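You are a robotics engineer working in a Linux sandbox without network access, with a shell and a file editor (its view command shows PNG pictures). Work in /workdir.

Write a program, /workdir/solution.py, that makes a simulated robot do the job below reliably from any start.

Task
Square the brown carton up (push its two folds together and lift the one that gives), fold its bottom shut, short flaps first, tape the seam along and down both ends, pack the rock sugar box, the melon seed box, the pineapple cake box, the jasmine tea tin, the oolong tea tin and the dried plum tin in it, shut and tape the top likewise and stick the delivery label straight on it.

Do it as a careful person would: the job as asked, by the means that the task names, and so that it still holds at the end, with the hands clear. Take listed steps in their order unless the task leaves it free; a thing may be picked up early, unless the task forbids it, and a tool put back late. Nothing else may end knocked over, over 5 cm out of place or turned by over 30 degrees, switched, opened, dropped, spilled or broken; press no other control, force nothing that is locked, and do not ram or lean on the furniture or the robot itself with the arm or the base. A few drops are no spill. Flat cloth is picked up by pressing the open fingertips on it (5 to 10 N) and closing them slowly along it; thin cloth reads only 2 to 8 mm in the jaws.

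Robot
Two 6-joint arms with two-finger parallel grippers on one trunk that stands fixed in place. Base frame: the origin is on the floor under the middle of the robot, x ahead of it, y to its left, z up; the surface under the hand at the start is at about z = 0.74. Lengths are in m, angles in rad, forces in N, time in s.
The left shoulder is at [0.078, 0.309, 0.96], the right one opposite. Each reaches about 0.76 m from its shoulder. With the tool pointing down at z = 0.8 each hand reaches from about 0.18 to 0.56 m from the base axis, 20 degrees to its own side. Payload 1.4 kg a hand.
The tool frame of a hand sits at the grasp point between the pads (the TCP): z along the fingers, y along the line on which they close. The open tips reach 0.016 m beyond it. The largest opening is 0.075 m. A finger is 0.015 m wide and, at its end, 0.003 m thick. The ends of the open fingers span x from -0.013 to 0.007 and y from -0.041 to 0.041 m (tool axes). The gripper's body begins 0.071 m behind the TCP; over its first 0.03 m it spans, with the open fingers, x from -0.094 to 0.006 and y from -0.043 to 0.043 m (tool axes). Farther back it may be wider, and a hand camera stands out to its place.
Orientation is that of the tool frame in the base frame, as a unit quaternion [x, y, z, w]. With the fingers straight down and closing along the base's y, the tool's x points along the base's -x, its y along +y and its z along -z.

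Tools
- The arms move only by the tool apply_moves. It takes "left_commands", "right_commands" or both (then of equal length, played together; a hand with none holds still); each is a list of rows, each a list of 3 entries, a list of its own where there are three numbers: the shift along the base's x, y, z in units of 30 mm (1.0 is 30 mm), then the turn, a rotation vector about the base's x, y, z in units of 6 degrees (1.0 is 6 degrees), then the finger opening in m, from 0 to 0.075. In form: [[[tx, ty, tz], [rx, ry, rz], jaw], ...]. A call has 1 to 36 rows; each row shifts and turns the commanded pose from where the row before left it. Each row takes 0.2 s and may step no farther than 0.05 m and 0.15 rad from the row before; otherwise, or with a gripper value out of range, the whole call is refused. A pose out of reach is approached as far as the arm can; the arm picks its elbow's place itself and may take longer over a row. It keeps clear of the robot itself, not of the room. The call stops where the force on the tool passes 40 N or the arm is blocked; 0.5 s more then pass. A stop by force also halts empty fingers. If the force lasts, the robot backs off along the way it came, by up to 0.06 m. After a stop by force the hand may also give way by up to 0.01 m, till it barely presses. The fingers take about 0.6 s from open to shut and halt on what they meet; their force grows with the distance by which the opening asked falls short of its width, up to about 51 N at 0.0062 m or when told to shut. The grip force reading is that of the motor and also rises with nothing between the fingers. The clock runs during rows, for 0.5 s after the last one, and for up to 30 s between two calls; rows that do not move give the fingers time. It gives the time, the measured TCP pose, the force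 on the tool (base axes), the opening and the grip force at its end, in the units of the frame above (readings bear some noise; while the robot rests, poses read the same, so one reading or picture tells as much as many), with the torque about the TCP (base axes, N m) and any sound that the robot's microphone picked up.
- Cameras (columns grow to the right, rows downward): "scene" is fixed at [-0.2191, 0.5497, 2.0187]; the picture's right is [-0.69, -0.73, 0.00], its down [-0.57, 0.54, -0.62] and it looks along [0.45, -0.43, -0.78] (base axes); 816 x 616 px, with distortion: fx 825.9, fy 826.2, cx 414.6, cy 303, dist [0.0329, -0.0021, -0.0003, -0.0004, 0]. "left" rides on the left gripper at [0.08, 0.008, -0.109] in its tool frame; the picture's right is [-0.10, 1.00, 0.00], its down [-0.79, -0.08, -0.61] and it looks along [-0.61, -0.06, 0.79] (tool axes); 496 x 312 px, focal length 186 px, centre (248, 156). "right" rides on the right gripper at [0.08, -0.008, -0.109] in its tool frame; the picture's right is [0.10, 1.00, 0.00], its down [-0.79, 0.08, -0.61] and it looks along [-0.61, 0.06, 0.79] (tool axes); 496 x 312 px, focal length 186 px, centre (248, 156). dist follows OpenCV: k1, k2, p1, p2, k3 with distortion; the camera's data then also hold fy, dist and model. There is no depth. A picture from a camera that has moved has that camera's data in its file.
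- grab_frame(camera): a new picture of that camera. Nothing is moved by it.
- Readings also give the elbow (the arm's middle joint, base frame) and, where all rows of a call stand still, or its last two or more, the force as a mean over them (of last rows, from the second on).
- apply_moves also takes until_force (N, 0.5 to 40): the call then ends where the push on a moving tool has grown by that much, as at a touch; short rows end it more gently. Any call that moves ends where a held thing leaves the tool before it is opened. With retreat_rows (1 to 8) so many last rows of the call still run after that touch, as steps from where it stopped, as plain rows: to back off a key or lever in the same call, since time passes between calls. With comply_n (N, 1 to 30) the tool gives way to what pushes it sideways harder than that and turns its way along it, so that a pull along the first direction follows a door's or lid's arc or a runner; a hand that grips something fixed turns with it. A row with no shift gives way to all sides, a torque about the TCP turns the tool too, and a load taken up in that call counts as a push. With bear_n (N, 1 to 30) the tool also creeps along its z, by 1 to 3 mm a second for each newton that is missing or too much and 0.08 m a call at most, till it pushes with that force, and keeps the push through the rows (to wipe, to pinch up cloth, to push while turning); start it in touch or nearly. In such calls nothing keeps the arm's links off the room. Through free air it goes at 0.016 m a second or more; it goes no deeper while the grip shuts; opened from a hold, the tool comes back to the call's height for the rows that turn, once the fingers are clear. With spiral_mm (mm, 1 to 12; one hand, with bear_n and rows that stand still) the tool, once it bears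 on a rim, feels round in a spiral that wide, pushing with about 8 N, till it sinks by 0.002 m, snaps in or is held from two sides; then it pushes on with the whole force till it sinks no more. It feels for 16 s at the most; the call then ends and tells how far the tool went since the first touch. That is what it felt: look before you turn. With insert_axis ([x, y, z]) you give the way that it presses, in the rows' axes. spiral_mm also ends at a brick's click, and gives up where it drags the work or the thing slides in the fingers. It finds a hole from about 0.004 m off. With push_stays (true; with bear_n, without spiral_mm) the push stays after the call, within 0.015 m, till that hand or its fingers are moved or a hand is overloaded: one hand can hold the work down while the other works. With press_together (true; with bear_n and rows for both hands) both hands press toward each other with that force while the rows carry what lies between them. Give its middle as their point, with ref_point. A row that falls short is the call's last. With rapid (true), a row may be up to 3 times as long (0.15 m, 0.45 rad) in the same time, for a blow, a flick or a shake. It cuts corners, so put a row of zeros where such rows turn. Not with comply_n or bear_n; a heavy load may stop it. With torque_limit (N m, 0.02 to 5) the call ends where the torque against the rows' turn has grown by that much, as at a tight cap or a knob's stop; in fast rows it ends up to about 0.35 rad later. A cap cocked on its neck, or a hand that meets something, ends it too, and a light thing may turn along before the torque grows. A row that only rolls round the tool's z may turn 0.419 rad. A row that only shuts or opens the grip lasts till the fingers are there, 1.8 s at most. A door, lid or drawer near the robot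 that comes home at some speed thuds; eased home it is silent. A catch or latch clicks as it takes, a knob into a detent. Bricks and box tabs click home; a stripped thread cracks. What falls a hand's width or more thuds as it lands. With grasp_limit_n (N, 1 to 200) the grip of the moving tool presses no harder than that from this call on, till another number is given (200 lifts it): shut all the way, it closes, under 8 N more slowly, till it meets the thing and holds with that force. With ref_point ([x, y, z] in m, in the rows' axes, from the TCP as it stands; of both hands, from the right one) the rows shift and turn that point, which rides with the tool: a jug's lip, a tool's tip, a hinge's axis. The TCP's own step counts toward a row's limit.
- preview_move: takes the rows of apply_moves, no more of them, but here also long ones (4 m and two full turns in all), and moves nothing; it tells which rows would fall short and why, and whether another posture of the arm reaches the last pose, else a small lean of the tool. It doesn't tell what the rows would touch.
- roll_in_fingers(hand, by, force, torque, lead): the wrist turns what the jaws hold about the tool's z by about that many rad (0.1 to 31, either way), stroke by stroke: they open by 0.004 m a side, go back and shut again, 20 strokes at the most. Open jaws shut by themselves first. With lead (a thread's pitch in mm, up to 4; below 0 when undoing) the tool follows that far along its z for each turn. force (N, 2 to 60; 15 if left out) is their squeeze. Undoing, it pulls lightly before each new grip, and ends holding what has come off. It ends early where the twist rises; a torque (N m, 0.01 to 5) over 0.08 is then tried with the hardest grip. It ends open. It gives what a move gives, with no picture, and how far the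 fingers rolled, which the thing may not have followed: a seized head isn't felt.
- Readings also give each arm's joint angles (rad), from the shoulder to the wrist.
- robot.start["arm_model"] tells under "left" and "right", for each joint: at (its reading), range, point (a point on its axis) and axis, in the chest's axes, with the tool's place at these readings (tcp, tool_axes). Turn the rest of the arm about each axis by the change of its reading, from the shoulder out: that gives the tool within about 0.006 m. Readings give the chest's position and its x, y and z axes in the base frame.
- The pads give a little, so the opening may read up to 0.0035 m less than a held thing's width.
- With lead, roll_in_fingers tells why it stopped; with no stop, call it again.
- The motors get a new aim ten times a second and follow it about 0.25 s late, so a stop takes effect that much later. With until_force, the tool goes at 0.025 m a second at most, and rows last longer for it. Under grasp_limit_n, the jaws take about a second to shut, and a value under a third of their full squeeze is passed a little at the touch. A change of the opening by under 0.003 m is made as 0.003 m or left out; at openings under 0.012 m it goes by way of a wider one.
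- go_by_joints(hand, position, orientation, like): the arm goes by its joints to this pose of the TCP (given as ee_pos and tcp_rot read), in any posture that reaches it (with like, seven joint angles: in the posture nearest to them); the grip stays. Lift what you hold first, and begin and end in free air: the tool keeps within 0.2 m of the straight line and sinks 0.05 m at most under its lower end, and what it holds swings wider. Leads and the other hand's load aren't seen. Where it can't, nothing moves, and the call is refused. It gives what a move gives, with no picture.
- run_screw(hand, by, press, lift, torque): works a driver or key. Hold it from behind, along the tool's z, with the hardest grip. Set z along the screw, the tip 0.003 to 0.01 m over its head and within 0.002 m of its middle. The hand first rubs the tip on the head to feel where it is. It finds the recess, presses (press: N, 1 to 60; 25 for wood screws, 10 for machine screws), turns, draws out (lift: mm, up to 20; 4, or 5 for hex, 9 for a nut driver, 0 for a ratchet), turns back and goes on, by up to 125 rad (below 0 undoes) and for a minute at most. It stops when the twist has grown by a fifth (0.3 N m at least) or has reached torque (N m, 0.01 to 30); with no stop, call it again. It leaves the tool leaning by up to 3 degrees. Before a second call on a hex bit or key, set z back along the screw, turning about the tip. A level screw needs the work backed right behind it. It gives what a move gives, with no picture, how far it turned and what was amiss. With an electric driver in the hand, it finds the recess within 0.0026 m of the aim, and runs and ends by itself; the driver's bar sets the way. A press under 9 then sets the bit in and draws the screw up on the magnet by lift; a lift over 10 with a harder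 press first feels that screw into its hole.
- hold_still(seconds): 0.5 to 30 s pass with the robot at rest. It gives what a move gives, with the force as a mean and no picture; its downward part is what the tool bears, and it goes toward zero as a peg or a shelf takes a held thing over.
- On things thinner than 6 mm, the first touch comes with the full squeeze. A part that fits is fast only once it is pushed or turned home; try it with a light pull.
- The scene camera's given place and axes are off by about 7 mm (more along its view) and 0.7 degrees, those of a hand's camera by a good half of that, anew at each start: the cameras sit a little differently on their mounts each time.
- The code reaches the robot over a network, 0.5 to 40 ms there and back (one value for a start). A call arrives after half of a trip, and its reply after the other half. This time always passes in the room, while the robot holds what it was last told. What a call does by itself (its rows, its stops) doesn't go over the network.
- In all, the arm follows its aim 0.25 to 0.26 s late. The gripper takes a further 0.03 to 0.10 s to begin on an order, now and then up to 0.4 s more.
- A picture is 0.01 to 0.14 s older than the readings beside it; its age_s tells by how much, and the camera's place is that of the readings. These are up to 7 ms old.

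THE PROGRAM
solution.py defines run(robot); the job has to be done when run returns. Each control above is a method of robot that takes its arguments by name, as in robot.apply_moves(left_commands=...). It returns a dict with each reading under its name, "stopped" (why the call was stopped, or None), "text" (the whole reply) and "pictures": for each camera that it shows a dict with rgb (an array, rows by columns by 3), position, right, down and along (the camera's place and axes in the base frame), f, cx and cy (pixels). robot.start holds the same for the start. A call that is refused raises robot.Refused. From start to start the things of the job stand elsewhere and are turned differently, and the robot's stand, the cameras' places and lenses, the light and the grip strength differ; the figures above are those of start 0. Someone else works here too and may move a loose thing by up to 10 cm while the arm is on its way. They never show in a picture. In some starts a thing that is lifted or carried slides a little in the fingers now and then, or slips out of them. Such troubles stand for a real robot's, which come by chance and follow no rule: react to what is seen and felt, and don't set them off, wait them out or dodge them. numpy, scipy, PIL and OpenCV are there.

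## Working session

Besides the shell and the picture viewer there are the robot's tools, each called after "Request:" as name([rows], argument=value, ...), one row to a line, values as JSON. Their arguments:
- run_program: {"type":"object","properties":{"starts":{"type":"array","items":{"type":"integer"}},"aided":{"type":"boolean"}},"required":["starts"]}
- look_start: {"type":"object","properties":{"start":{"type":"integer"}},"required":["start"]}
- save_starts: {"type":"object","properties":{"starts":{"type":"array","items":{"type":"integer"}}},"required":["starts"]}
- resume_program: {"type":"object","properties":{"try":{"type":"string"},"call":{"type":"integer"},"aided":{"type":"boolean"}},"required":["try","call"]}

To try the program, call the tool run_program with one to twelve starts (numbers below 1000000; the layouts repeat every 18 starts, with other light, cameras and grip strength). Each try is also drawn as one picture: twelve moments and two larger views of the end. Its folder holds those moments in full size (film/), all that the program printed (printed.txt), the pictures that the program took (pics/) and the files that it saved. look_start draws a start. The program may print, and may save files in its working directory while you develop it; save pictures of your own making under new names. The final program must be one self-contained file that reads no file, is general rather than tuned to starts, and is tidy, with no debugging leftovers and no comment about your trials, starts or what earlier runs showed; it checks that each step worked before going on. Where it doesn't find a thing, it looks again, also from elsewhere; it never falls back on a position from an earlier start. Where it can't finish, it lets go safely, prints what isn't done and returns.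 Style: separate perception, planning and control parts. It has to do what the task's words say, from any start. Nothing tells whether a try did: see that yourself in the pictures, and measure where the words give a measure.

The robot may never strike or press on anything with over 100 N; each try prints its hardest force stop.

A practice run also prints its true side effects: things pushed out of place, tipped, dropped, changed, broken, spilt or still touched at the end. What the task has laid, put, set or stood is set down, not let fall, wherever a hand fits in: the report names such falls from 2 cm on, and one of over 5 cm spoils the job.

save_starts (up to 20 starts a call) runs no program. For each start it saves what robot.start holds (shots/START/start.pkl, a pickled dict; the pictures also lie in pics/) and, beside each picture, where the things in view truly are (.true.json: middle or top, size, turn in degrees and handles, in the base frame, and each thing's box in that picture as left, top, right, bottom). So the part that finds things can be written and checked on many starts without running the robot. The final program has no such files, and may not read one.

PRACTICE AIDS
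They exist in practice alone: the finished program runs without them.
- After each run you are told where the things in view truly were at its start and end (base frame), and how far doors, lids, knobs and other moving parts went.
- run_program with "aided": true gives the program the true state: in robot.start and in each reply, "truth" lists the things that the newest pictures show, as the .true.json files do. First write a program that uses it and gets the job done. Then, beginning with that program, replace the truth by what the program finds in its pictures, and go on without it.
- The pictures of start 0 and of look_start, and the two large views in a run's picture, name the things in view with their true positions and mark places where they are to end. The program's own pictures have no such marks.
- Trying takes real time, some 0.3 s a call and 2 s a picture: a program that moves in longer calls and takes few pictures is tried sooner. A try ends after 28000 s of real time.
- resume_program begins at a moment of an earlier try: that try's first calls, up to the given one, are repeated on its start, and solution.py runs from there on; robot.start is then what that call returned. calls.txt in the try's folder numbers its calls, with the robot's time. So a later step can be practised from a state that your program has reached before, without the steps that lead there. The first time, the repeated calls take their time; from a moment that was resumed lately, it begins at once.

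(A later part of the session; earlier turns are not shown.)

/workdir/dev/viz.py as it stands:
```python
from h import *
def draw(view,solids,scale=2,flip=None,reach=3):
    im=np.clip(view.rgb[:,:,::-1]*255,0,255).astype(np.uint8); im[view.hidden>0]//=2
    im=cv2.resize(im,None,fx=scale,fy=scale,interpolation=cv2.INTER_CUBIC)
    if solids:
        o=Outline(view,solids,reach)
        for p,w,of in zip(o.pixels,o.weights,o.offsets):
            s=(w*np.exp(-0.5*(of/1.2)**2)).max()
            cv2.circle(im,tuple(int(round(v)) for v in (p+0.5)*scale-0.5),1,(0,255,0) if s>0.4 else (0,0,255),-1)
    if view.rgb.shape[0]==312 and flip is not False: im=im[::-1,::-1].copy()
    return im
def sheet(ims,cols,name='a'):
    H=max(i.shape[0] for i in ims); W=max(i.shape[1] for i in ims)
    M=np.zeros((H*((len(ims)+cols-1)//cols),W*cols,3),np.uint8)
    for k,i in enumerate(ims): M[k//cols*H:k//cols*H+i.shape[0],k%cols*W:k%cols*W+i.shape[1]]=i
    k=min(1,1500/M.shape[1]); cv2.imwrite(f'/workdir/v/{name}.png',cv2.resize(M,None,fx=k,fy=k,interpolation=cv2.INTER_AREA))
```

```bash
cd /workdir && sed -n 185,305p src/d_wfind.py; cat src/c_things.py | sed -n 1,86p | grep -n "TABLE =" ; grep -n "^TABLE" src/*.py; cat dev/cal.py | head -40
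```

```text
    return known


class TableMap:
    """Where the table is, and what stands on it apart from the known things."""
    LOW, CELL, SHAPE = vec(0.1, -0.95), 0.01, (85, 155)

    def __init__(self, views, things):
        cells = np.indices(self.SHAPE).reshape(2, -1).T
        spots = np.column_stack([self.LOW + self.CELL * cells, np.full(len(cells), TABLE)])
        solids = solids_of(things)
        votes, seen = np.zeros(len(spots)), np.zeros(len(spots))
        for view in views:
            rays = spots - view.position
            clear = view.shows(spots) & (rays[:, 2] < -0.3 * np.linalg.norm(rays, axis=1))
            for solid in solids:
                clear[clear] = solid.reach_of_rays(view.position, rays[clear]) > 1
            rgb = view.sample(view.project(spots).reshape(*self.SHAPE, 2)).reshape(-1, 3)
            votes += clear * likeness(rgb, 'table') * (rgb.max(axis=1) < 0.68)
            seen += clear
        under = np.min([block.distance(spots) for block in blocks_of(things)], axis=0) < 0.025
        bare = ((votes > 0.45 * seen) | under).reshape(self.SHAPE).astype(np.uint8)
        bare = cv2.morphologyEx(bare, cv2.MORPH_OPEN, np.ones((4, 4), np.uint8))
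        parts = cv2.connectedComponents(bare, connectivity=4)[1]
        top = parts == np.bincount(parts[under.reshape(self.SHAPE) & (parts > 0)]).argmax()
        self.top = cv2.fillConvexPoly(np.zeros_like(bare), cv2.convexHull(cv2.findNonZero(top.astype(np.uint8))), 1)
        taken = (seen.reshape(self.SHAPE) > 0) & (bare == 0) & (np.maximum.accumulate(
            cv2.erode(self.top, np.ones((7, 7), np.uint8)), axis=0) > 0)
        self.taken = cv2.morphologyEx(taken.astype(np.uint8), cv2.MORPH_OPEN, np.ones((4, 4), np.uint8))
        self.room = cv2.distanceTransform(self.top, cv2.DIST_L2, 3) * self.CELL

    def room_at(self, points):
        """How far points are from the table's edge."""
        cells = np.rint((np.atleast_2d(points)[:, :2] - self.LOW) / self.CELL).astype(int)
        return self.room[tuple(np.clip(cells, 0, np.array(self.SHAPE) - 1).T)]

    def blocks(self, strip=6):
        """The unknown things, each reaching from its front to the far side: tools beside the work, boards behind it."""
        blocks = []
        for first in range(0, self.SHAPE[1] - strip, strip):
            rows = np.flatnonzero(self.taken[:, first:first + strip].sum(axis=1) >= strip / 2)
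            if len(rows):
                front = self.LOW + self.CELL * vec(rows[0], first + strip / 2 - 0.5)
                is_beside = self.top[:rows[0]].any(axis=1).sum() * self.CELL < 0.38
                blocks.append(standing_block(front + vec(0.3, 0), (0.6, strip * self.CELL, 0.15 if is_beside else 0.3)))
        return blocks


# ======================================================================================
# Perception: calibration
# ======================================================================================

@dataclass
class Shot:
    """A picture with its camera as given, and the joint readings of the arm that carries it."""
    camera: str
    view: View
    joints: np.ndarray = None


class Calibration:
    """How the arms and the cameras truly stand: nine errors for each arm, then six for each camera."""
    SPREAD = np.concatenate([[0.015, 0.015, 0.015, 0.05, 0.04, 0.04, 0.004, 0.004, 0.004]] * 2
                            + [[0.004] * 3 + [0.005] * 3] * 2 + [[0.007, 0.007, 0.012] + [0.012] * 3])

    def __init__(self, values=np.zeros(len(SPREAD))):
        self.values = values
        self.arm = {LEFT: Arm(LEFT, values[:9]), RIGHT: Arm(RIGHT, values[9:18])}
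        self.mount = dict(zip((LEFT, RIGHT, SCENE), values[18:].reshape(3, 6)))

    def view(self, shot):
        view, error = shot.view, self.mount[shot.camera]
        position, axes = view.position + view.axes @ error[:3], view.axes @ from_rotvec(error[3:])
        if shot.camera != SCENE:
            (p0, R0), (p, R) = ideal_pose(shot.camera, shot.joints), self.arm[shot.camera].pose(shot.joints)
            position, axes = p + R @ R0.T @ (position - p0), R @ R0.T @ axes
        return replace(view, position=position, axes=axes)


def match_freely(view, solids, pivot):
    """The outline of solids, matched to a picture whose camera may be well off; None if there is no match."""
    def scene(values):
        E = from_rotvec(values[3:])
        return [(replace(view, position=pivot + values[:3] + E @ (view.position - pivot), axes=E @ view.axes), solids)]

    fit = fit_outlines(scene, np.zeros(6), [0.018] * 3 + [0.05] * 3, (32, 10, 4), 1500)
    return Outline(*scene(fit.values)[0], 3) if fit.share > 0.5 and fit.found > 25 else None


def calibrate(shots, things):
    """Fit the errors of the arms and cameras, and the places of the things, to all the pictures at once.

    Returns the calibration, the things and how many pictures of each camera agreed.
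    """
    given, size = Calibration(), len(Calibration.SPREAD)
    solids = solids_of(things.values())
    matches = [(shot, Outline(shot.view, solids, 3) if shot.camera == SCENE else
                match_freely(given.view(shot), solids, ideal_pose(shot.camera, shot.joints)[0])) for shot in shots]
    matches = [(shot, outline) for shot, outline in matches if outline is not None]

    def unpack(values):
        return Calibration(values[:size]), {name: placed(thing, pose) for (name, thing), pose
                                            in zip(things.items(), values[size:].reshape(-1, 3))}

    def scene_of(chosen):
        def scene(values):
            calibration, moved = unpack(values)
            solids = solids_of(moved.values())
            return [(calibration.view(shot), solids) for shot in chosen]
        return scene

    guess = np.concatenate([np.zeros(size)] + [[*thing.place[:2], thing.yaw] for thing in things.values()])
    spread = np.concatenate([Calibration.SPREAD] + [[0.03, 0.03, 10]] * len(things))
    used, outlines = zip(*matches)
    fit = fit_outlines(scene_of(used), guess, spread, (40, 6, 3, 3), 0, outlines)
    agreed = dict.fromkeys((LEFT, RIGHT, SCENE), 0)
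    for shot, (view, solids) in zip(shots, scene_of(shots)(fit.values)):
        agreed[shot.camera] += int(Outline(view, solids, 3).share() > SURE)
    return *unpack(fit.values), agreed


src/a_geometry.py:24:TABLE = 0.74
import sys; sys.path.insert(0,'/workdir/dev')
from viz import *
def truth_things(T):
    out={}
    for g in GOODS:
        if g.name in T: out[g.name]=replace(g,place=at_height(T[g.name]['centre'],TABLE),yaw=T[g.name]['yaw'])
    c=T['brown carton']; out['carton']=FlatCarton(at_height(vec(*c['centre'])+0.075*heading(c['yaw']),TABLE),c['yaw'])
    if 'delivery label' in T: out['feeder']=Feeder(at_height(T['delivery label']['centre'],TABLE),T['delivery label']['yaw']+90)
    if 'red tape gun' in T: out['gun']=Gun(at_height(T['red tape gun']['centre'],TABLE),T['red tape gun']['yaw'])
    return out
def errs(k,T):
    t=truth_things(T); return ' '.join(f"{n[:4]}({1e3*(k[n].place-t[n].place)[0]:.0f},{1e3*(k[n].place-t[n].place)[1]:.0f},{0 if n.endswith('tin') else wrap(k[n].yaw-t[n].yaw,180):.0f})" for n in k if n in t)
if __name__=='__main__':
  for path in sys.argv[1:]:
    shots,_,T=pickle.load(open(f'/workdir/runs/{path}/cal.pkl','rb')); t0=time.process_time()
    k=find_on_table([shots[0].view],{}); print(path,errs(k,T),round(time.process_time()-t0,1))
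    cal,k,ag=calibrate(shots,k); print('  ',errs(k,T),ag,round(time.process_time()-t0,1))
    v=cal.values
    for i,h in enumerate(SIDE): print('  ',h,np.degrees(v[9*i:9*i+6]).round(1),(v[9*i+6:9*i+9]*1e3).round(1),'mount(tool)',(shots[1+7*i].view.axes@v[18+6*i:21+6*i]@ideal_pose(h,shots[1+7*i].joints)[1]*1e3).round(1))
    views=[cal.view(s) for s in shots]; k=find_on_table(views[:1]+views[8:]+views[1:8],k); print('  ',errs(k,T),round(time.process_time()-t0,1))
    pickle.dump((cal,k),open(f'/tmp/{path}.pkl','wb'))
```

```bash
cd /workdir && cat dev/h.py
```

```text
"""experiment harness on top of full.py"""
import sys,pickle,time
sys.path.insert(0,'/workdir/dev')
from full import *
import full
np.set_printoptions(precision=3,suppress=True,linewidth=170)
class Rec:
    def __init__(s,robot,n=0,truth=None):
        s._r=robot; s.n=n; s.start=robot.start; s.Refused=robot.Refused; s.T=truth or {}; s._note(robot.start)
    def _note(s,r):
        for t in r.get('truth',[]): s.T[t['name']]=t
    def __getattr__(s,k):
        f=getattr(s._r,k)
        def g(**a):
            s.n+=1; r=f(**a); s._note(r); return r
        return g
def state(a,names='FBF BBF LBF RBF LW'):
    t=a.robot.T; s=''
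    for k,v in t.items():
        if k.startswith('brown carton ') and 'now' in v:
            n=''.join(w[0] for w in k.split()[2:]).upper()
            if n in names.split(): s+=f" {n}={v['now']:.0f}"
    c=t['brown carton']; return f"{c['centre']} yaw {c['yaw']} tilt {c['tilt']}{s}"
def save(a,name,**v):
    d=dict(n=a.robot.n,T=a.robot.T,command=a.command,load=a.load,arm=a.arm,v=v)
    pickle.dump(d,open(name+'.pkl','wb')); print('CHECKPOINT',name,'call',a.robot.n)
def load(robot,path):
    d=pickle.load(open('/workdir/runs/'+path+'.pkl','rb')); a=Arms(Rec(robot,d['n'],d['T'])); a.command=d['command']; a.load=d['load']; a.arm=d.get('arm',a.arm)
    return a,type('V',(),d['v'])
def space(a,hand,blocks=()): return Space(a.arm[hand],blocks,a.balls(OTHER[hand]),a.load[hand])
def travel(a,hand,w,blocks=()):
    q1,room=a.arm[hand].joints(w.p,w.R)
    if room<0: raise Trouble(f'unreachable {q1}')
    a.by_joints(hand,plan_travel(space(a,hand,blocks),a.joints(hand),q1,w.jaw),w.jaw)
def park(a,hand,blocks=(),jaw=OPEN): travel(a,hand,Waypoint(*a.arm[hand].pose(PARKED),jaw),blocks)
def grab(a,c): return a.picture(c)
def things(a):
    return [standing_block(t['centre'],t['size'],t['yaw']) for k,t in a.robot.T.items() if k.endswith((' box',' tin'))]
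def wsave(w,name,**v):
    a=w.arms; d={k:x for k,x in w.__dict__.items() if k not in('arms','eyes','v')}
    pickle.dump(dict(n=a.robot.n,T=a.robot.T,command=a.command,load=a.load,cal=w.eyes.calibration,gains=w.eyes.gains,d=d,v=v),open(name+'.pkl','wb')); print('CHECKPOINT',name,'call',a.robot.n)
def wload(robot,path,cls=None):
    d=pickle.load(open('/workdir/runs/'+path+'.pkl','rb')); cls=cls or getattr(full,'Job',Workplace); w=cls.__new__(cls)
    w.arms=Arms(Rec(robot,d['n'],d['T'])); w.eyes=Eyes(w.arms); w.eyes.adopt(d['cal']); w.eyes.gains=d['gains']; w.arms.command=d['command']; w.arms.load=d['load']; w.__dict__.update(d['d']); w.fixtures=w.table.blocks(); w.v=type('V',(),d['v'])
    return w
def fake(things,cal=None,table=None,fixtures=None,q=None):
    """offline workplace with arms at given joints"""
    class R: pass
    r=R(); r.start={}; q=q or {h:PARKED for h in SIDE}
    for h in SIDE:
        p,M=ideal_pose(h,q[h]); r.start.update({h+'_ee_pos':p,h+'_tcp_rot':Rotation.from_matrix(M).as_quat(),h+'_joint angles':np.insert(q[h],2,0),h+'_width':OPEN})
    w=Job.__new__(Job); w.arms=Arms(r); w.eyes=Eyes(w.arms); w.eyes.adopt(cal or Calibration()); w.things=dict(things); w.table=table; w.fixtures=fixtures if fixtures is not None else table.blocks(); w.parked=q; w.packed=[]
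    return w
def oload(path):
    d=pickle.load(open('/workdir/runs/'+path+'.pkl','rb')); w=fake(d['d']['things'],d['cal'],d['d']['table'],q=d['d']['parked']); w.__dict__.update(d['d']); w.parked={h:np.minimum(q,[PARKED[0],9,9,9,9,9]) for h,q in w.parked.items()}; w.T=d['T']; w.fixtures=w.table.blocks(); return w
def why(space,w,fingers=True):
    q,room=space.arm.joints(w.p,w.R); b=space.arm.balls(q,w.jaw,space.load)[0 if fingers else TIP_BALLS:-4]
    g=box_distance((b[None,:,:3]-space.middles[:,None])@space.axes,space.halves[:,None],space.rounds)-b[:,3]; i,j=np.unravel_index(g.argmin(),g.shape)
    return f'room {room:.2f} q {np.degrees(q).round()} clr {space.clearance(q,w.jaw,fingers):.3f} block {space.middles[i]} {g.min():.3f} ball {j-len(b)} table {(b[:,2]-b[:,3]).min()-TABLE:.3f}'
import traceback
def watch(w):
    """keep every view with the things as then believed"""
    w.eyes.seen=[]; shoot=w.eyes.shoot
    def sh(c):
        s=shoot(c); v=w.eyes.calibration.view(s)
        w.eyes.seen.append((w.arms.robot.n,c,replace(v,rgb=v.rgb.astype(np.float16)),dict(w.things),dict(w.arms.robot.T))); del w.eyes.seen[:-24]; return s
    w.eyes.shoot=sh
def dump(w): pickle.dump(w.eyes.seen,open('views.pkl','wb'))
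def views(run):
    return [(n,c,replace(v,rgb=v.rgb.astype(np.float32)),th,T) for n,c,v,th,T in pickle.load(open(f'/workdir/runs/{run}/views.pkl','rb'))]
def session(robot,path,body):
    w=wload(robot,path); watch(w)
    try: body(w,w.arms)
    except Trouble as e: print('TROUBLE',e,'|',' < '.join(f'{f.name}:{f.lineno}' for f in traceback.extract_tb(e.__traceback__)[:0:-1]),'call',w.arms.robot.n)
    finally: dump(w)
def diag(P,legs,carton,lim=0.5):
    balls,cm,work=dict(P.resting),dict(P.resting),blocks_of([carton])
    for i,leg in enumerate(legs):
        later=work if leg.after is None else blocks_of([leg.after]); bad={}
        if leg.swept and P.room_for(*leg.swept)/0.02<lim: print(' leg',i,'swept',round(P.room_for(*leg.swept),3))
        for k,ws in enumerate(zip(*leg.chains.values())):
            for h,w in zip(leg.chains,ws):
                s=Space(P.arms[h],P.blocks+work*(leg.speed==0),balls[OTHER[h]],P.loads[h],work if later is work else ())
                q=s.arm.joints(w.p,w.R)[0]; qa,room=s.arm.aims(w,s.load); b=balls[h]=s.arm.balls(q,w.jaw,s.load); c=s.clearance(q,w.jaw,leg.speed==0)
                if room/0.3<min(lim,bad.get(h+'q',(9,))[0]): bad[h+'q']=(room/0.3,f'#{k} q {np.degrees(q).round()} aim {np.degrees(qa).round()}')
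                if norm(w.force)>4:
                    cm[h]=s.arm.balls(qa,w.jaw); al=allowed(cm[h],cm[OTHER[h]])/0.012
                    if al<min(lim,bad.get(h+'a',(9,))[0]): bad[h+'a']=(al,f'#{k} allowed; apart {apart(cm[h][:-4],cm[OTHER[h]]):.3f}')
                else: cm[h]=b
                if c/0.02<min(lim,bad.get(h+'c',(9,))[0]):
                    b=b[:-4]; g=box_distance((b[None,:,:3]-s.middles[:,None])@s.axes,s.halves[:,None],s.rounds)-b[:,3]; m=np.unravel_index(np.abs(g-c).argmin(),g.shape)
                    o=np.linalg.norm(b[:,None,:3]-s.others[:,:3],axis=-1)-b[:,3:]-s.others[:,3]
                    bad[h+'c']=(c/0.02,f'#{k} '+(f'block {m[0]} {s.middles[m[0]].round(2)} ball {m[1]}/{len(b)}' if abs(g[m]-c)<1e-9 else f'other arm {np.unravel_index(o.argmin(),o.shape)}'.replace('np.int64','') if abs(o.min()-c)<1e-9 else f'table/self ball {(b[:,2]-b[:,3]).argmin()}'))
        for k,(v,t) in bad.items(): print(f' leg {i} {k} {v:.2f} {t}')
        work=later
```

```bash
cd /workdir && cat src/f3_tape.py; grep -n "def fit_outlines" -A42 src/d_vision.py
```

```text
# ======================================================================================
# Planning: the tape gun
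# ======================================================================================

GUN_WEIGHT, GUN_BALANCE = 4.3, vec(0.03, 0.005, 0)
GUN_BALLS = np.array([[*(GUN_ROLL + 0.026 * heading(a)), 0.03] for a in range(0, 360, 60)]
                     + [[u, -0.0185, 0, 0.016] for u in (-0.14, -0.115, -0.09)]
                     + [[0.105, -0.02, 0, 0.029], [0.128, -0.037, 0, 0.026]])
ROLLER_RADIUS, HANDLE_WIDTH = 0.011, (0.015, 0.026)


@dataclass
class GunGrip:
    """How the right hand holds the gun: the pose of the tool in the gun's frame."""
    p: np.ndarray
    R: np.ndarray

    def load(self):
        return Load(GUN_WEIGHT, (GUN_BALANCE - self.p) @ self.R,
                    np.column_stack([(GUN_BALLS[:, :3] - self.p) @ self.R, GUN_BALLS[:, 3]]))

    def waypoint(self, p, R, **details):
        """The hand's waypoint for a pose of the gun."""
        return Waypoint(p + R @ self.p, R @ self.R, **details)

    def roller(self, p, R):
        """Where the roller is at a pose of the tool."""
        return p + R @ self.R.T @ (GUN_ROLLER - self.p)

    def rolling(self, roller, onward, rise, force=NONE):
        """Waypoint for the roller's place, the level way that it goes and the handle's angle above that way."""
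        head, side = -cos(rise) * onward - sin(rise) * Z, np.cross(Z, onward)
        R = np.column_stack([head, np.cross(side, head), side])
        return self.waypoint(roller - R @ GUN_ROLLER, R, force=force, point=roller)


# For taping, the hand's camera has to be on the side of the gun's head.
TAPING_GRIP = GunGrip(vec(-0.046, -0.0185, -0.008), aim(180, 100))


def taking_gun(gun):
    """Ways to grip the gun for taping; the jaws may turn it a little as they shut."""
    for spin in (0, 6, 12):
        grasp = TAPING_GRIP.waypoint(*gun.pose(), jaw=0.06)
        after = replace(gun, yaw=gun.yaw + spin, place=at_height(grasp.p + turn(Z, spin) @ (gun.place - grasp.p), TABLE))
        grasp = riding(grasp, gun, after)
        yield [reach(RIGHT, grasp.shifted(0.085 * Z)), move(RIGHT, grasp.shifted(0.012 * Z), exact=True),
               move(RIGHT, grasp, speed=0.03, exact=True),
               move(RIGHT, replace(grasp, jaw=0), rows=5, width=HANDLE_WIDTH, after=after)]


def nudging_gun(gun, goal):
    """Ways to slide the gun over the table by its handle. To get farther out, the hand leans over."""
    way = between(gun, goal)
    for lean, (pitch, hold) in itertools.product((0, 15), ((60, -0.058), (46, -0.055), (75, -0.085))):
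        grasp = GunGrip(vec(hold, GUN_HANDLE[1], 0), turn(X, -lean) @ aim(0, pitch)).waypoint(*gun.pose(), jaw=0.05)
        end = riding(grasp, gun, goal)
        yield [reach(RIGHT, grasp.shifted(0.08 * Z)), move(RIGHT, grasp, exact=True),
               move(RIGHT, replace(grasp, jaw=0), rows=4, width=HANDLE_WIDTH),
               move(RIGHT, *(replace(riding(grasp, gun, g), jaw=0, force=Z) for g in way), speed=0.05, rows=2, exact=True,
                    after=goal, swept=blocks_of(way[1:])),
               release(RIGHT, end), move(RIGHT, end.shifted(0.08 * Z))]


def gun_staging(planner, gun):
    """The nearest place of the gun in which it can be gripped for taping."""
    places = [replace(gun, place=gun.place + vec(x, y, 0), yaw=gun.yaw + spin) for spin in range(0, 91, 10)
              for x in np.arange(-0.12, 0.07, 0.03) for y in np.arange(-0.06, 0.1, 0.03)]
    places.sort(key=lambda place: norm(place.place - gun.place) + 0.002 * (place.yaw - gun.yaw))
    for enough in (0.4, 0.15):
        for place in places:
            if planner.choose(taking_gun(place), place, enough)[0] and (place is places[0] or (
                    planner.table.room_at(place.place)[0] > 0.06 and planner.choose(nudging_gun(gun, place), gun, enough)[0])):
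                return gun if place is places[0] else place
    raise Trouble('no way to take the tape gun')


ROLLER_END = HALF_LENGTH + BOARD / 2 + ROLLER_RADIUS     # where the roller is when it bears on an end wall


def on_seam(carton, onward=0.0, across=0.0, up=0.0):
    """A point given from the middle of the shut flaps; onward is the way of taping, from right to left."""
    return carton.top() + 0.0008 * Z - onward * carton.along + across * carton.across + up * Z


def roller_at(carton, onward, up, rise, forward=0.0, down=0.0):
    """Waypoint that has the gun's roller in line with the seam, and pushes with it."""
    return TAPING_GRIP.rolling(on_seam(carton, onward, 0, up), -carton.along, rise, -forward * carton.along - down * Z)


def on_flaps(carton, up, push, jaw=0.05, against=0.0):
    """Waypoint that has a left finger over each long flap, and pushes down and against the way of taping."""
    pitch = GRIPPING_PITCH - np.interp(up, [0.02, 0.09], [0, 18])
    return fingertip(on_seam(carton, 0.05, 0, up), aim(carton.yaw, pitch), against * carton.along - push * Z, jaw)


def shutting(carton):
    """The legs that press both long flaps shut; the fingers stay wide apart while the gap between the flaps is."""
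    closing = [(0.005, 0), (0.005, 6)] if carton.is_shut() else [(0.04, 1, OPEN), (0.025, 6, OPEN), (0.015, 9, 0.06)]
    return [reach(LEFT, on_flaps(carton, 0.09, 0, OPEN)), move(LEFT, on_flaps(carton, 0.068, 0, OPEN), rows=3, exact=True),
            move(LEFT, *(on_flaps(carton, *stage) for stage in closing), on_flaps(carton, 0.005, 12), rows=4, slack=0.018,
                 after=carton.with_flaps(**SHUT))]


def taping_on(carton, sound=None):
    """Ways to lay the tape up the right end and along the top, while the left hand holds the flaps shut."""
    def along_top(places, rise):
        return [roller_at(carton, onward, ROLLER_RADIUS, rise, 1, 7) for onward in places]

    for swing in (50, 35):
        def edge(push, up=0.0):
            return pressing(on_seam(carton, 0.02, 0.064, up), aim(carton.yaw - swing, 42), push)

        yield [
            reach(RIGHT, roller_at(carton, -ROLLER_END - 0.035, 0.03, 100)),
            move(RIGHT, roller_at(carton, -ROLLER_END - 0.02, -0.05, 100), exact=True),
            *shutting(carton),
            both(*({LEFT: on_flaps(carton, 0.005, 12, against=max(0, push - 2.5)),
                    RIGHT: roller_at(carton, -ROLLER_END, up, 100, push)} for up, push in (
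                (-0.05, 0), (-0.05, 6), (-0.05, 6), (-0.032, 6), (-0.014, 6), (-0.002, 5), (0.008, 1))), rows=4, sound=sound),
            move(RIGHT, roller_at(carton, -ROLLER_END, 0.026, 95), roller_at(carton, -0.1, 0.023, 90),
                 roller_at(carton, -0.1, ROLLER_RADIUS, 85, 0, 7), *along_top((-0.075, -0.05), 80), rows=4, sound=sound),
            move(LEFT, on_flaps(carton, 0.007, 0), on_flaps(carton, 0.05, 0).shifted(-0.03 * carton.along), rows=3),
            move(LEFT, edge(0, 0.04), edge(0), edge(7), rows=4),
            move(RIGHT, *along_top((-0.025, 0, 0.025, 0.05, 0.075), 75), *along_top([0.1], 60), rows=4, sound=sound),
            move(LEFT, edge(0), edge(0, 0.02), rows=3)]


def taping_off(carton, sound=None, sunk=0.0):
    """Ways to lay the tape down the left end and cut it, while the left hand steadies the carton.

    sunk is how much lower the roller seems to be than it is, as felt on the top.
    """
    def roller(beyond, up, rise, back=0.0, down=0.0):
        return roller_at(carton, ROLLER_END + beyond, up - sunk, rise, -back, down)

    for steady, swing, low in itertools.product((GRIPPING_PITCH, 40), (50, 35), (30, 38)):
        def brace(push, up=0.0, against=0.0):
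            spot = pressing(on_seam(carton, 0.03, 0.038, up), aim(carton.yaw - swing, steady - 200 * up), push)
            return replace(spot, force=spot.force - against * carton.along)

        firm = steady == GRIPPING_PITCH
        stages = [{LEFT: brace(12, 0, (1 + 1.5 * firm) * push / 5), RIGHT: roller(0, up, low, push * (1 + 0.25 * firm))}
                  for up, push in ((-0.014, 2), (-0.015, 4.6), (-0.028, 4.6), (-0.044, 4.6), (-0.058, 4.6))]
        yield [
            move(RIGHT, roller(-0.016, 0.016, 43, 0, 1), roller(0.026, 0.022, low), roller(0.024, -0.016, low), rows=4),
            move(LEFT, brace(0, 0.02), brace(0), brace(12), rows=3),
            both(*stages[:2], rows=4, slack=0.025), both(*stages[2:], rows=4, slack=0.025, sound=sound),
            move(RIGHT, *(roller(0, -0.058, rise, 4) for rise in (44, 50, 55, 60)), rows=4),
            both({LEFT: brace(12), RIGHT: roller(0.025, -0.052, 52)}, rows=4),
            move(LEFT, brace(0), brace(0, 0.04).shifted(0.025 * carton.across), rows=3)]


245:def fit_outlines(scene, guess, spread, reaches=(16, 6, 3), tries=300, matched=None):
246-    """The values near guess for which scene(values), a list of (view, solids), best fits its pictures.
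247-
248-    Outlines that have been matched to their edges already may be given for the first round.
249-    """
250-    guess, spread = np.asarray(guess, float), np.asarray(spread, float)
251-    size, chance = len(guess), np.random.default_rng(0)
252-    at, fit = np.zeros(size), Fit(guess, spread, 0, 0)
253-    for reach in reaches:
254-        outlines = matched or [Outline(view, solids, reach) for view, solids in scene(guess + at * spread)]
255-        matched = None
256-        offsets, weights = (np.vstack([getattr(o, name) for o in outlines]) for name in ('offsets', 'weights'))
257-        if len(offsets) < 6:
258-            break
259-        shifts = np.column_stack([np.concatenate([o.shifts(*seen) for o, seen in zip(outlines, scene(
260-            guess + (at + 0.01 * nudge) * spread))]) for nudge in np.eye(size, size + 1, 1).T])
261-        offsets, slopes = offsets - shifts[:, :1], (shifts[:, 1:] - shifts[:, :1]) / 0.01
262-
263-        def support(step, width):
264-            return weights * np.exp(-0.5 * ((offsets - (step @ slopes.T)[..., None]) / width) ** 2)
265-
266-        def worth(step, width):
267-            return 0.5 * support(step, width).max(axis=-1).sum(axis=-1) - 0.5 * ((at + step) ** 2).sum(axis=-1)
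268-
269-        def climb(step, width):
270-            while True:
271-                for _ in range(4):
272-                    pull = support(step, width)
273-                    pull /= (pull.sum(axis=1, keepdims=True) + 0.15) * (2 * width ** 2)
274-                    normal = (slopes.T * pull.sum(axis=1)) @ slopes + np.eye(size)
275-                    step = np.linalg.solve(normal, slopes.T @ (pull * offsets).sum(axis=1) - at)
276-                if width <= 1:
277-                    return step, normal
278-                width = max(1.0, 0.6 * width)
279-
280-        starts = [(np.zeros(size), reach / 2), (np.zeros(size), 1.5)]
281-        if tries and reach > 4:
282-            steps = chance.normal(0, 1, (tries, size))
283-            steps /= np.maximum(1, np.sqrt(((steps @ slopes.T) ** 2).mean(axis=1, keepdims=True)) / (0.7 * reach))
284-            starts += [(step, reach / 5) for step in steps[np.argsort(-worth(steps, reach / 5))[:4]]]
285-        step, normal = max((climb(*start) for start in starts), key=lambda result: worth(result[0], 1.2))
286-        at = at + step
287-        fit = Fit(guess + at * spread, spread * np.sqrt(np.diag(np.linalg.inv(normal))),
```

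```bash
cd /workdir && cat src/e_travel.py; sed -n 286,292p src/d_vision.py; sed -n 1,24p src/a_geometry.py
```

```text
# ======================================================================================
# Planning: free ways
# ======================================================================================

ROBOT_BODY = [standing_block(vec(0, 0), (0.31, 0.82, 0.9), foot=0), replace(MAST, half=MAST.half + 0.01), HEAD]
KEPT_OFF = [replace(block, half=block.half + 0.018) for block in ROBOT_BODY[:1]] + ROBOT_BODY[1:]   # nearer moves are refused
PARKED = vec(-0.55, -0.35, 1.55, 1.3, math.pi / 2, 0)
TRAVEL_MARGIN = 0.03


class Trouble(Exception):
    """A step didn't go as it should."""


def apart(balls, others):
    return (np.linalg.norm(balls[:, None, :3] - others[:, :3], axis=-1) - balls[:, 3:] - others[:, 3]).min()


def allowed(balls, others):
    """How far a commanded posture is from being refused for coming near the robot's trunk or its other arm."""
    balls = balls[:-4]
    return min((KEPT_OFF[0].distance(balls[:, :3]) - balls[:, 3]).min() + 0.003, apart(balls, others) + 0.008)


class Space:
    """What one arm has to keep clear of; its fingers and its load may touch the work."""

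    def __init__(self, arm, blocks, others=None, load=None, work=()):
        self.arm, self.others, self.load, self.work = arm, others, load, len(work)
        blocks = [*work, *blocks, *KEPT_OFF]
        self.middles = np.array([b.middle for b in blocks])
        self.halves = np.array([b.half for b in blocks])
        self.axes = np.array([b.axes for b in blocks])
        self.rounds = np.array([[b.is_round] for b in blocks])

    def clearance(self, q, jaw, fingers=True):
        """Least distance of the arm from anything; the fingers may be left out where they are to touch."""
        balls = self.arm.balls(q, jaw, self.load)[:-4]
        points, radii = balls[:, :3], balls[:, 3]
        gaps = box_distance((points[None] - self.middles[:, None]) @ self.axes, self.halves[:, None], self.rounds) - radii
        gaps[:self.work, :BOTH_FINGERS] = gaps[:self.work, BOTH_FINGERS + len(PALM_BALLS):-9] = 1
        heights = points[:, 2] - radii - TABLE
        heights[CAMERA_BALL] += 0.01    # the camera is flatter than its ball
        least = np.vstack([gaps, heights])[:, 0 if fingers else TIP_BALLS:].min()
        least = min(least, (np.linalg.norm(points[:-3] - arm_base(self.arm.hand), axis=1) - radii[:-3]).min() - 0.082)
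        return least if self.others is None else min(least, apart(balls, self.others))


def plan_travel(space, start, goal, jaw):
    """Joint postures from start to goal, with clear straight joint moves between them."""
    arm = space.arm
    ends = [(q, space.clearance(q, jaw) - 0.003) for q in (start, goal)]

    def is_clear(q):
        needed = min(TRAVEL_MARGIN, *(c + 0.04 * np.abs(q - end).max() for end, c in ends))
        return space.clearance(q, jaw) >= needed

    def is_free(a, b):
        steps = int(np.abs((b - a) * vec(1, 1, 1, 0.6, 0.6, 0.5)).max() / 0.025) + 2
        order = sorted(range(1, steps), key=lambda i: -(i & -i))
        return all(is_clear(a + (b - a) * i / steps) for i in order)

    if is_free(start, goal):
        return [start, goal]
    nodes = [start, goal, PARKED]
    for q in (start, goal):
        p, R = arm.pose(q)
        for back, up in ((0.04, 0), (0.08, 0), (0, 0.05), (0.04, 0.05), (0, 0.11), (0.08, 0.1), (0.04, 0.18)):
            via, room = arm.joints(p - back * R[:, 2] + up * Z, R)
            if room > 0.02:
                nodes.append(via)
        nodes += [q - vec(0, lift, 0, 0, 0, 0) for lift in (0.15, 0.35, 0.7)]
    chance = np.random.default_rng(0)
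    blocked, free = {(0, 1), (1, 0)}, set()
    for spread in (0.0, 0.2, 0.35, 0.6):
        for _ in range(40 if spread else 0):
            q = start + (goal - start) * chance.choice([0, 1, chance.random()]) + chance.normal(0, spread, 6)
            nodes.append(np.clip(q - vec(0, spread, 0, 0, 0, 0), JOINT_MIN + 0.2, JOINT_MAX - 0.2))
        nodes[2:] = [q for q in nodes[2:] if is_clear(q) and arm.joints(*arm.pose(q))[1] > 0]
        for _ in range(400):
            way = shortest_way(nodes, blocked)
            if way is None:
                break
            for a, b in zip(way, way[1:]):
                if (a, b) not in free and not is_free(nodes[a], nodes[b]):
                    blocked |= {(a, b), (b, a)}
                    break
                free.add((a, b))
            else:
                return [nodes[i] for i in way]
    raise Trouble(f'no free way for the {arm.hand} arm')


def shortest_way(nodes, blocked):
    """Indices of the shortest chain from node 0 to node 1 that uses no blocked pair."""
    nodes = np.array(nodes)
    lengths = np.linalg.norm(nodes[:, None] - nodes, axis=-1) + 0.1
    queue, done = [(0.0, 0.0, [0])], set()
    while queue:
        _, cost, way = heapq.heappop(queue)
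        last = way[-1]
        if last == 1:
            return way
        if last not in done:
            done.add(last)
            for i in range(len(nodes)):
                if i not in done and (last, i) not in blocked:
                    total = cost + lengths[last, i]
                    heapq.heappush(queue, (total + lengths[i, 1], total, way + [i]))
    return None


def merit(space, waypoints, fingers=False):
    """How comfortable a chain of waypoints is, in joint room and clearance; below 0 it can't be done."""
    worst = 1.0
    for w in waypoints:
        worst = min(worst, space.arm.aims(w, space.load)[1] / 0.3)
        if worst < 0:
            break
        worst = min(worst, space.clearance(space.arm.joints(w.p, w.R)[0], w.jaw, fingers) / 0.02)
    return worst


def best_of(options, score, what):
    """The option with the highest score; the first among equals."""
    top, best = max(((score(option), option) for option in options), key=lambda pair: pair[0])
    if top < 0:
        raise Trouble(f'no way to {what}')
    return best


# ======================================================================================
# Planning: viewpoints
# ======================================================================================

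SIGHT = vec(-sin(20), 0, cos(20))       # a line of sight of a hand's camera that passes clear of the fingers


def viewpoints(space, target, distances, pitches, rolls=(0,), step=30):
    """Comfortable postures from which the hand's camera looks at a target."""
    ahead = azimuth(target - arm_base(space.arm.hand))
    for distance, pitch, roll, swing in itertools.product(distances, pitches, rolls, range(-90, 91, step)):
        R = aim(ahead + swing, pitch, roll)
        q, room = space.arm.joints(target - R @ (distance * SIGHT + CAMERA), R)
        if room > 0.12 and space.clearance(q, OPEN) > 0.025:
            yield q


def parking_posture(arm, scene, blocks):
    """A folded posture in which the arm hides least of the table from the scene camera."""
    spots = scene.project(np.array(list(itertools.product(np.arange(0.25, 0.7, 0.03), np.arange(-0.6, 0.3, 0.03), [0.8]))))

    def score(q):
        view = replace(scene, hidden=np.zeros_like(scene.hidden))
        view.hide_balls(arm.balls(q, OPEN))
        return view.is_open(spots).mean() - 0.02 * norm(q - PARKED) if Space(arm, blocks).clearance(q, OPEN) > 0.03 else -1

    return best_of((PARKED + vec(swing, -back, 0.6 * back, 0, 0, 0) for swing in (0, -0.35, -0.7)
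                    for back in (0, 0.4)), score, 'park')


def watching(space, target, scene, start):
    """A near posture that looks at a target from another side than the scene camera, and leaves it in its view."""
    to_scene = unit(scene - target)

    def score(q):
        balls = space.arm.balls(q, OPEN)
        off_line = np.linalg.norm(np.cross(balls[:, :3] - target, to_scene), axis=1) - balls[:, 3]
        p, R = space.arm.pose(q)
        return 10 * min(off_line.min(), 0.15) - max(0.5, unit(p + R @ CAMERA - target) @ to_scene) - 0.05 * norm(q - start)

    return max(viewpoints(space, target, (0.3, 0.37), (50, 70, 90), (-40, 0, 40)), key=score, default=None)


def facing_viewpoints(spaces, spots, facing, things):
    """Hands and postures from which their cameras see spots on a face, the best first."""
    target, options = spots.mean(axis=0), []
    for hand, space in spaces.items():
        for q in viewpoints(space, target, (0.26, 0.33, 0.4), (35, 55, 75, 95, 110), (-45, 0, 45)):
            p, R = space.arm.pose(q)
            eye = p + R @ CAMERA
            score = in_sight(eye, spots, facing, things).mean() * min(0.8, unit(eye - target) @ facing)
            options += [(score - 0.3 * norm(eye - target), hand, q)] * int(score > 0)
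    return [option[1:] for option in sorted(options, key=lambda option: -option[0])]


def varied_viewpoints(space, targets):
    """A posture for each target, as unlike each other as can be."""
    chosen = []
    for target in targets:
        options = list(viewpoints(space, target, (0.28, 0.36, 0.45), (15, 35, 55, 75, 95), (-90, -45, 0, 45, 90)))
        if options:
            def novelty(q):
                far = norm(space.arm.pose(q)[0] - target)
                return min([norm((q - other) * vec(2, 1, 1, 1, 1, 0.7)) for other in chosen] + [2.0]) - 4 * far
            chosen.append(max(options, key=novelty))
    return chosen


        at = at + step
        fit = Fit(guess + at * spread, spread * np.sqrt(np.diag(np.linalg.inv(normal))),
                  float(support(step, 1.2).max(axis=1).sum()), len(offsets))
    return fit


"""Set up a carton, tape its bottom, pack six goods, tape its top and label it.

The file has five parts: geometry, models (arm and things), perception, planning and control,
followed by the steps of the job. Lengths are in metres, forces in newtons and angles in degrees,
except joint angles and rotation vectors, which are in radians.
"""
import contextlib
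import functools
import heapq
import itertools
import math
from dataclasses import dataclass, field, replace

import cv2
import numpy as np
from scipy.spatial.transform import Rotation

# ======================================================================================
# Geometry
# ======================================================================================

X, Y, Z = np.eye(3)
NONE = np.zeros(3)
TABLE = 0.74
```

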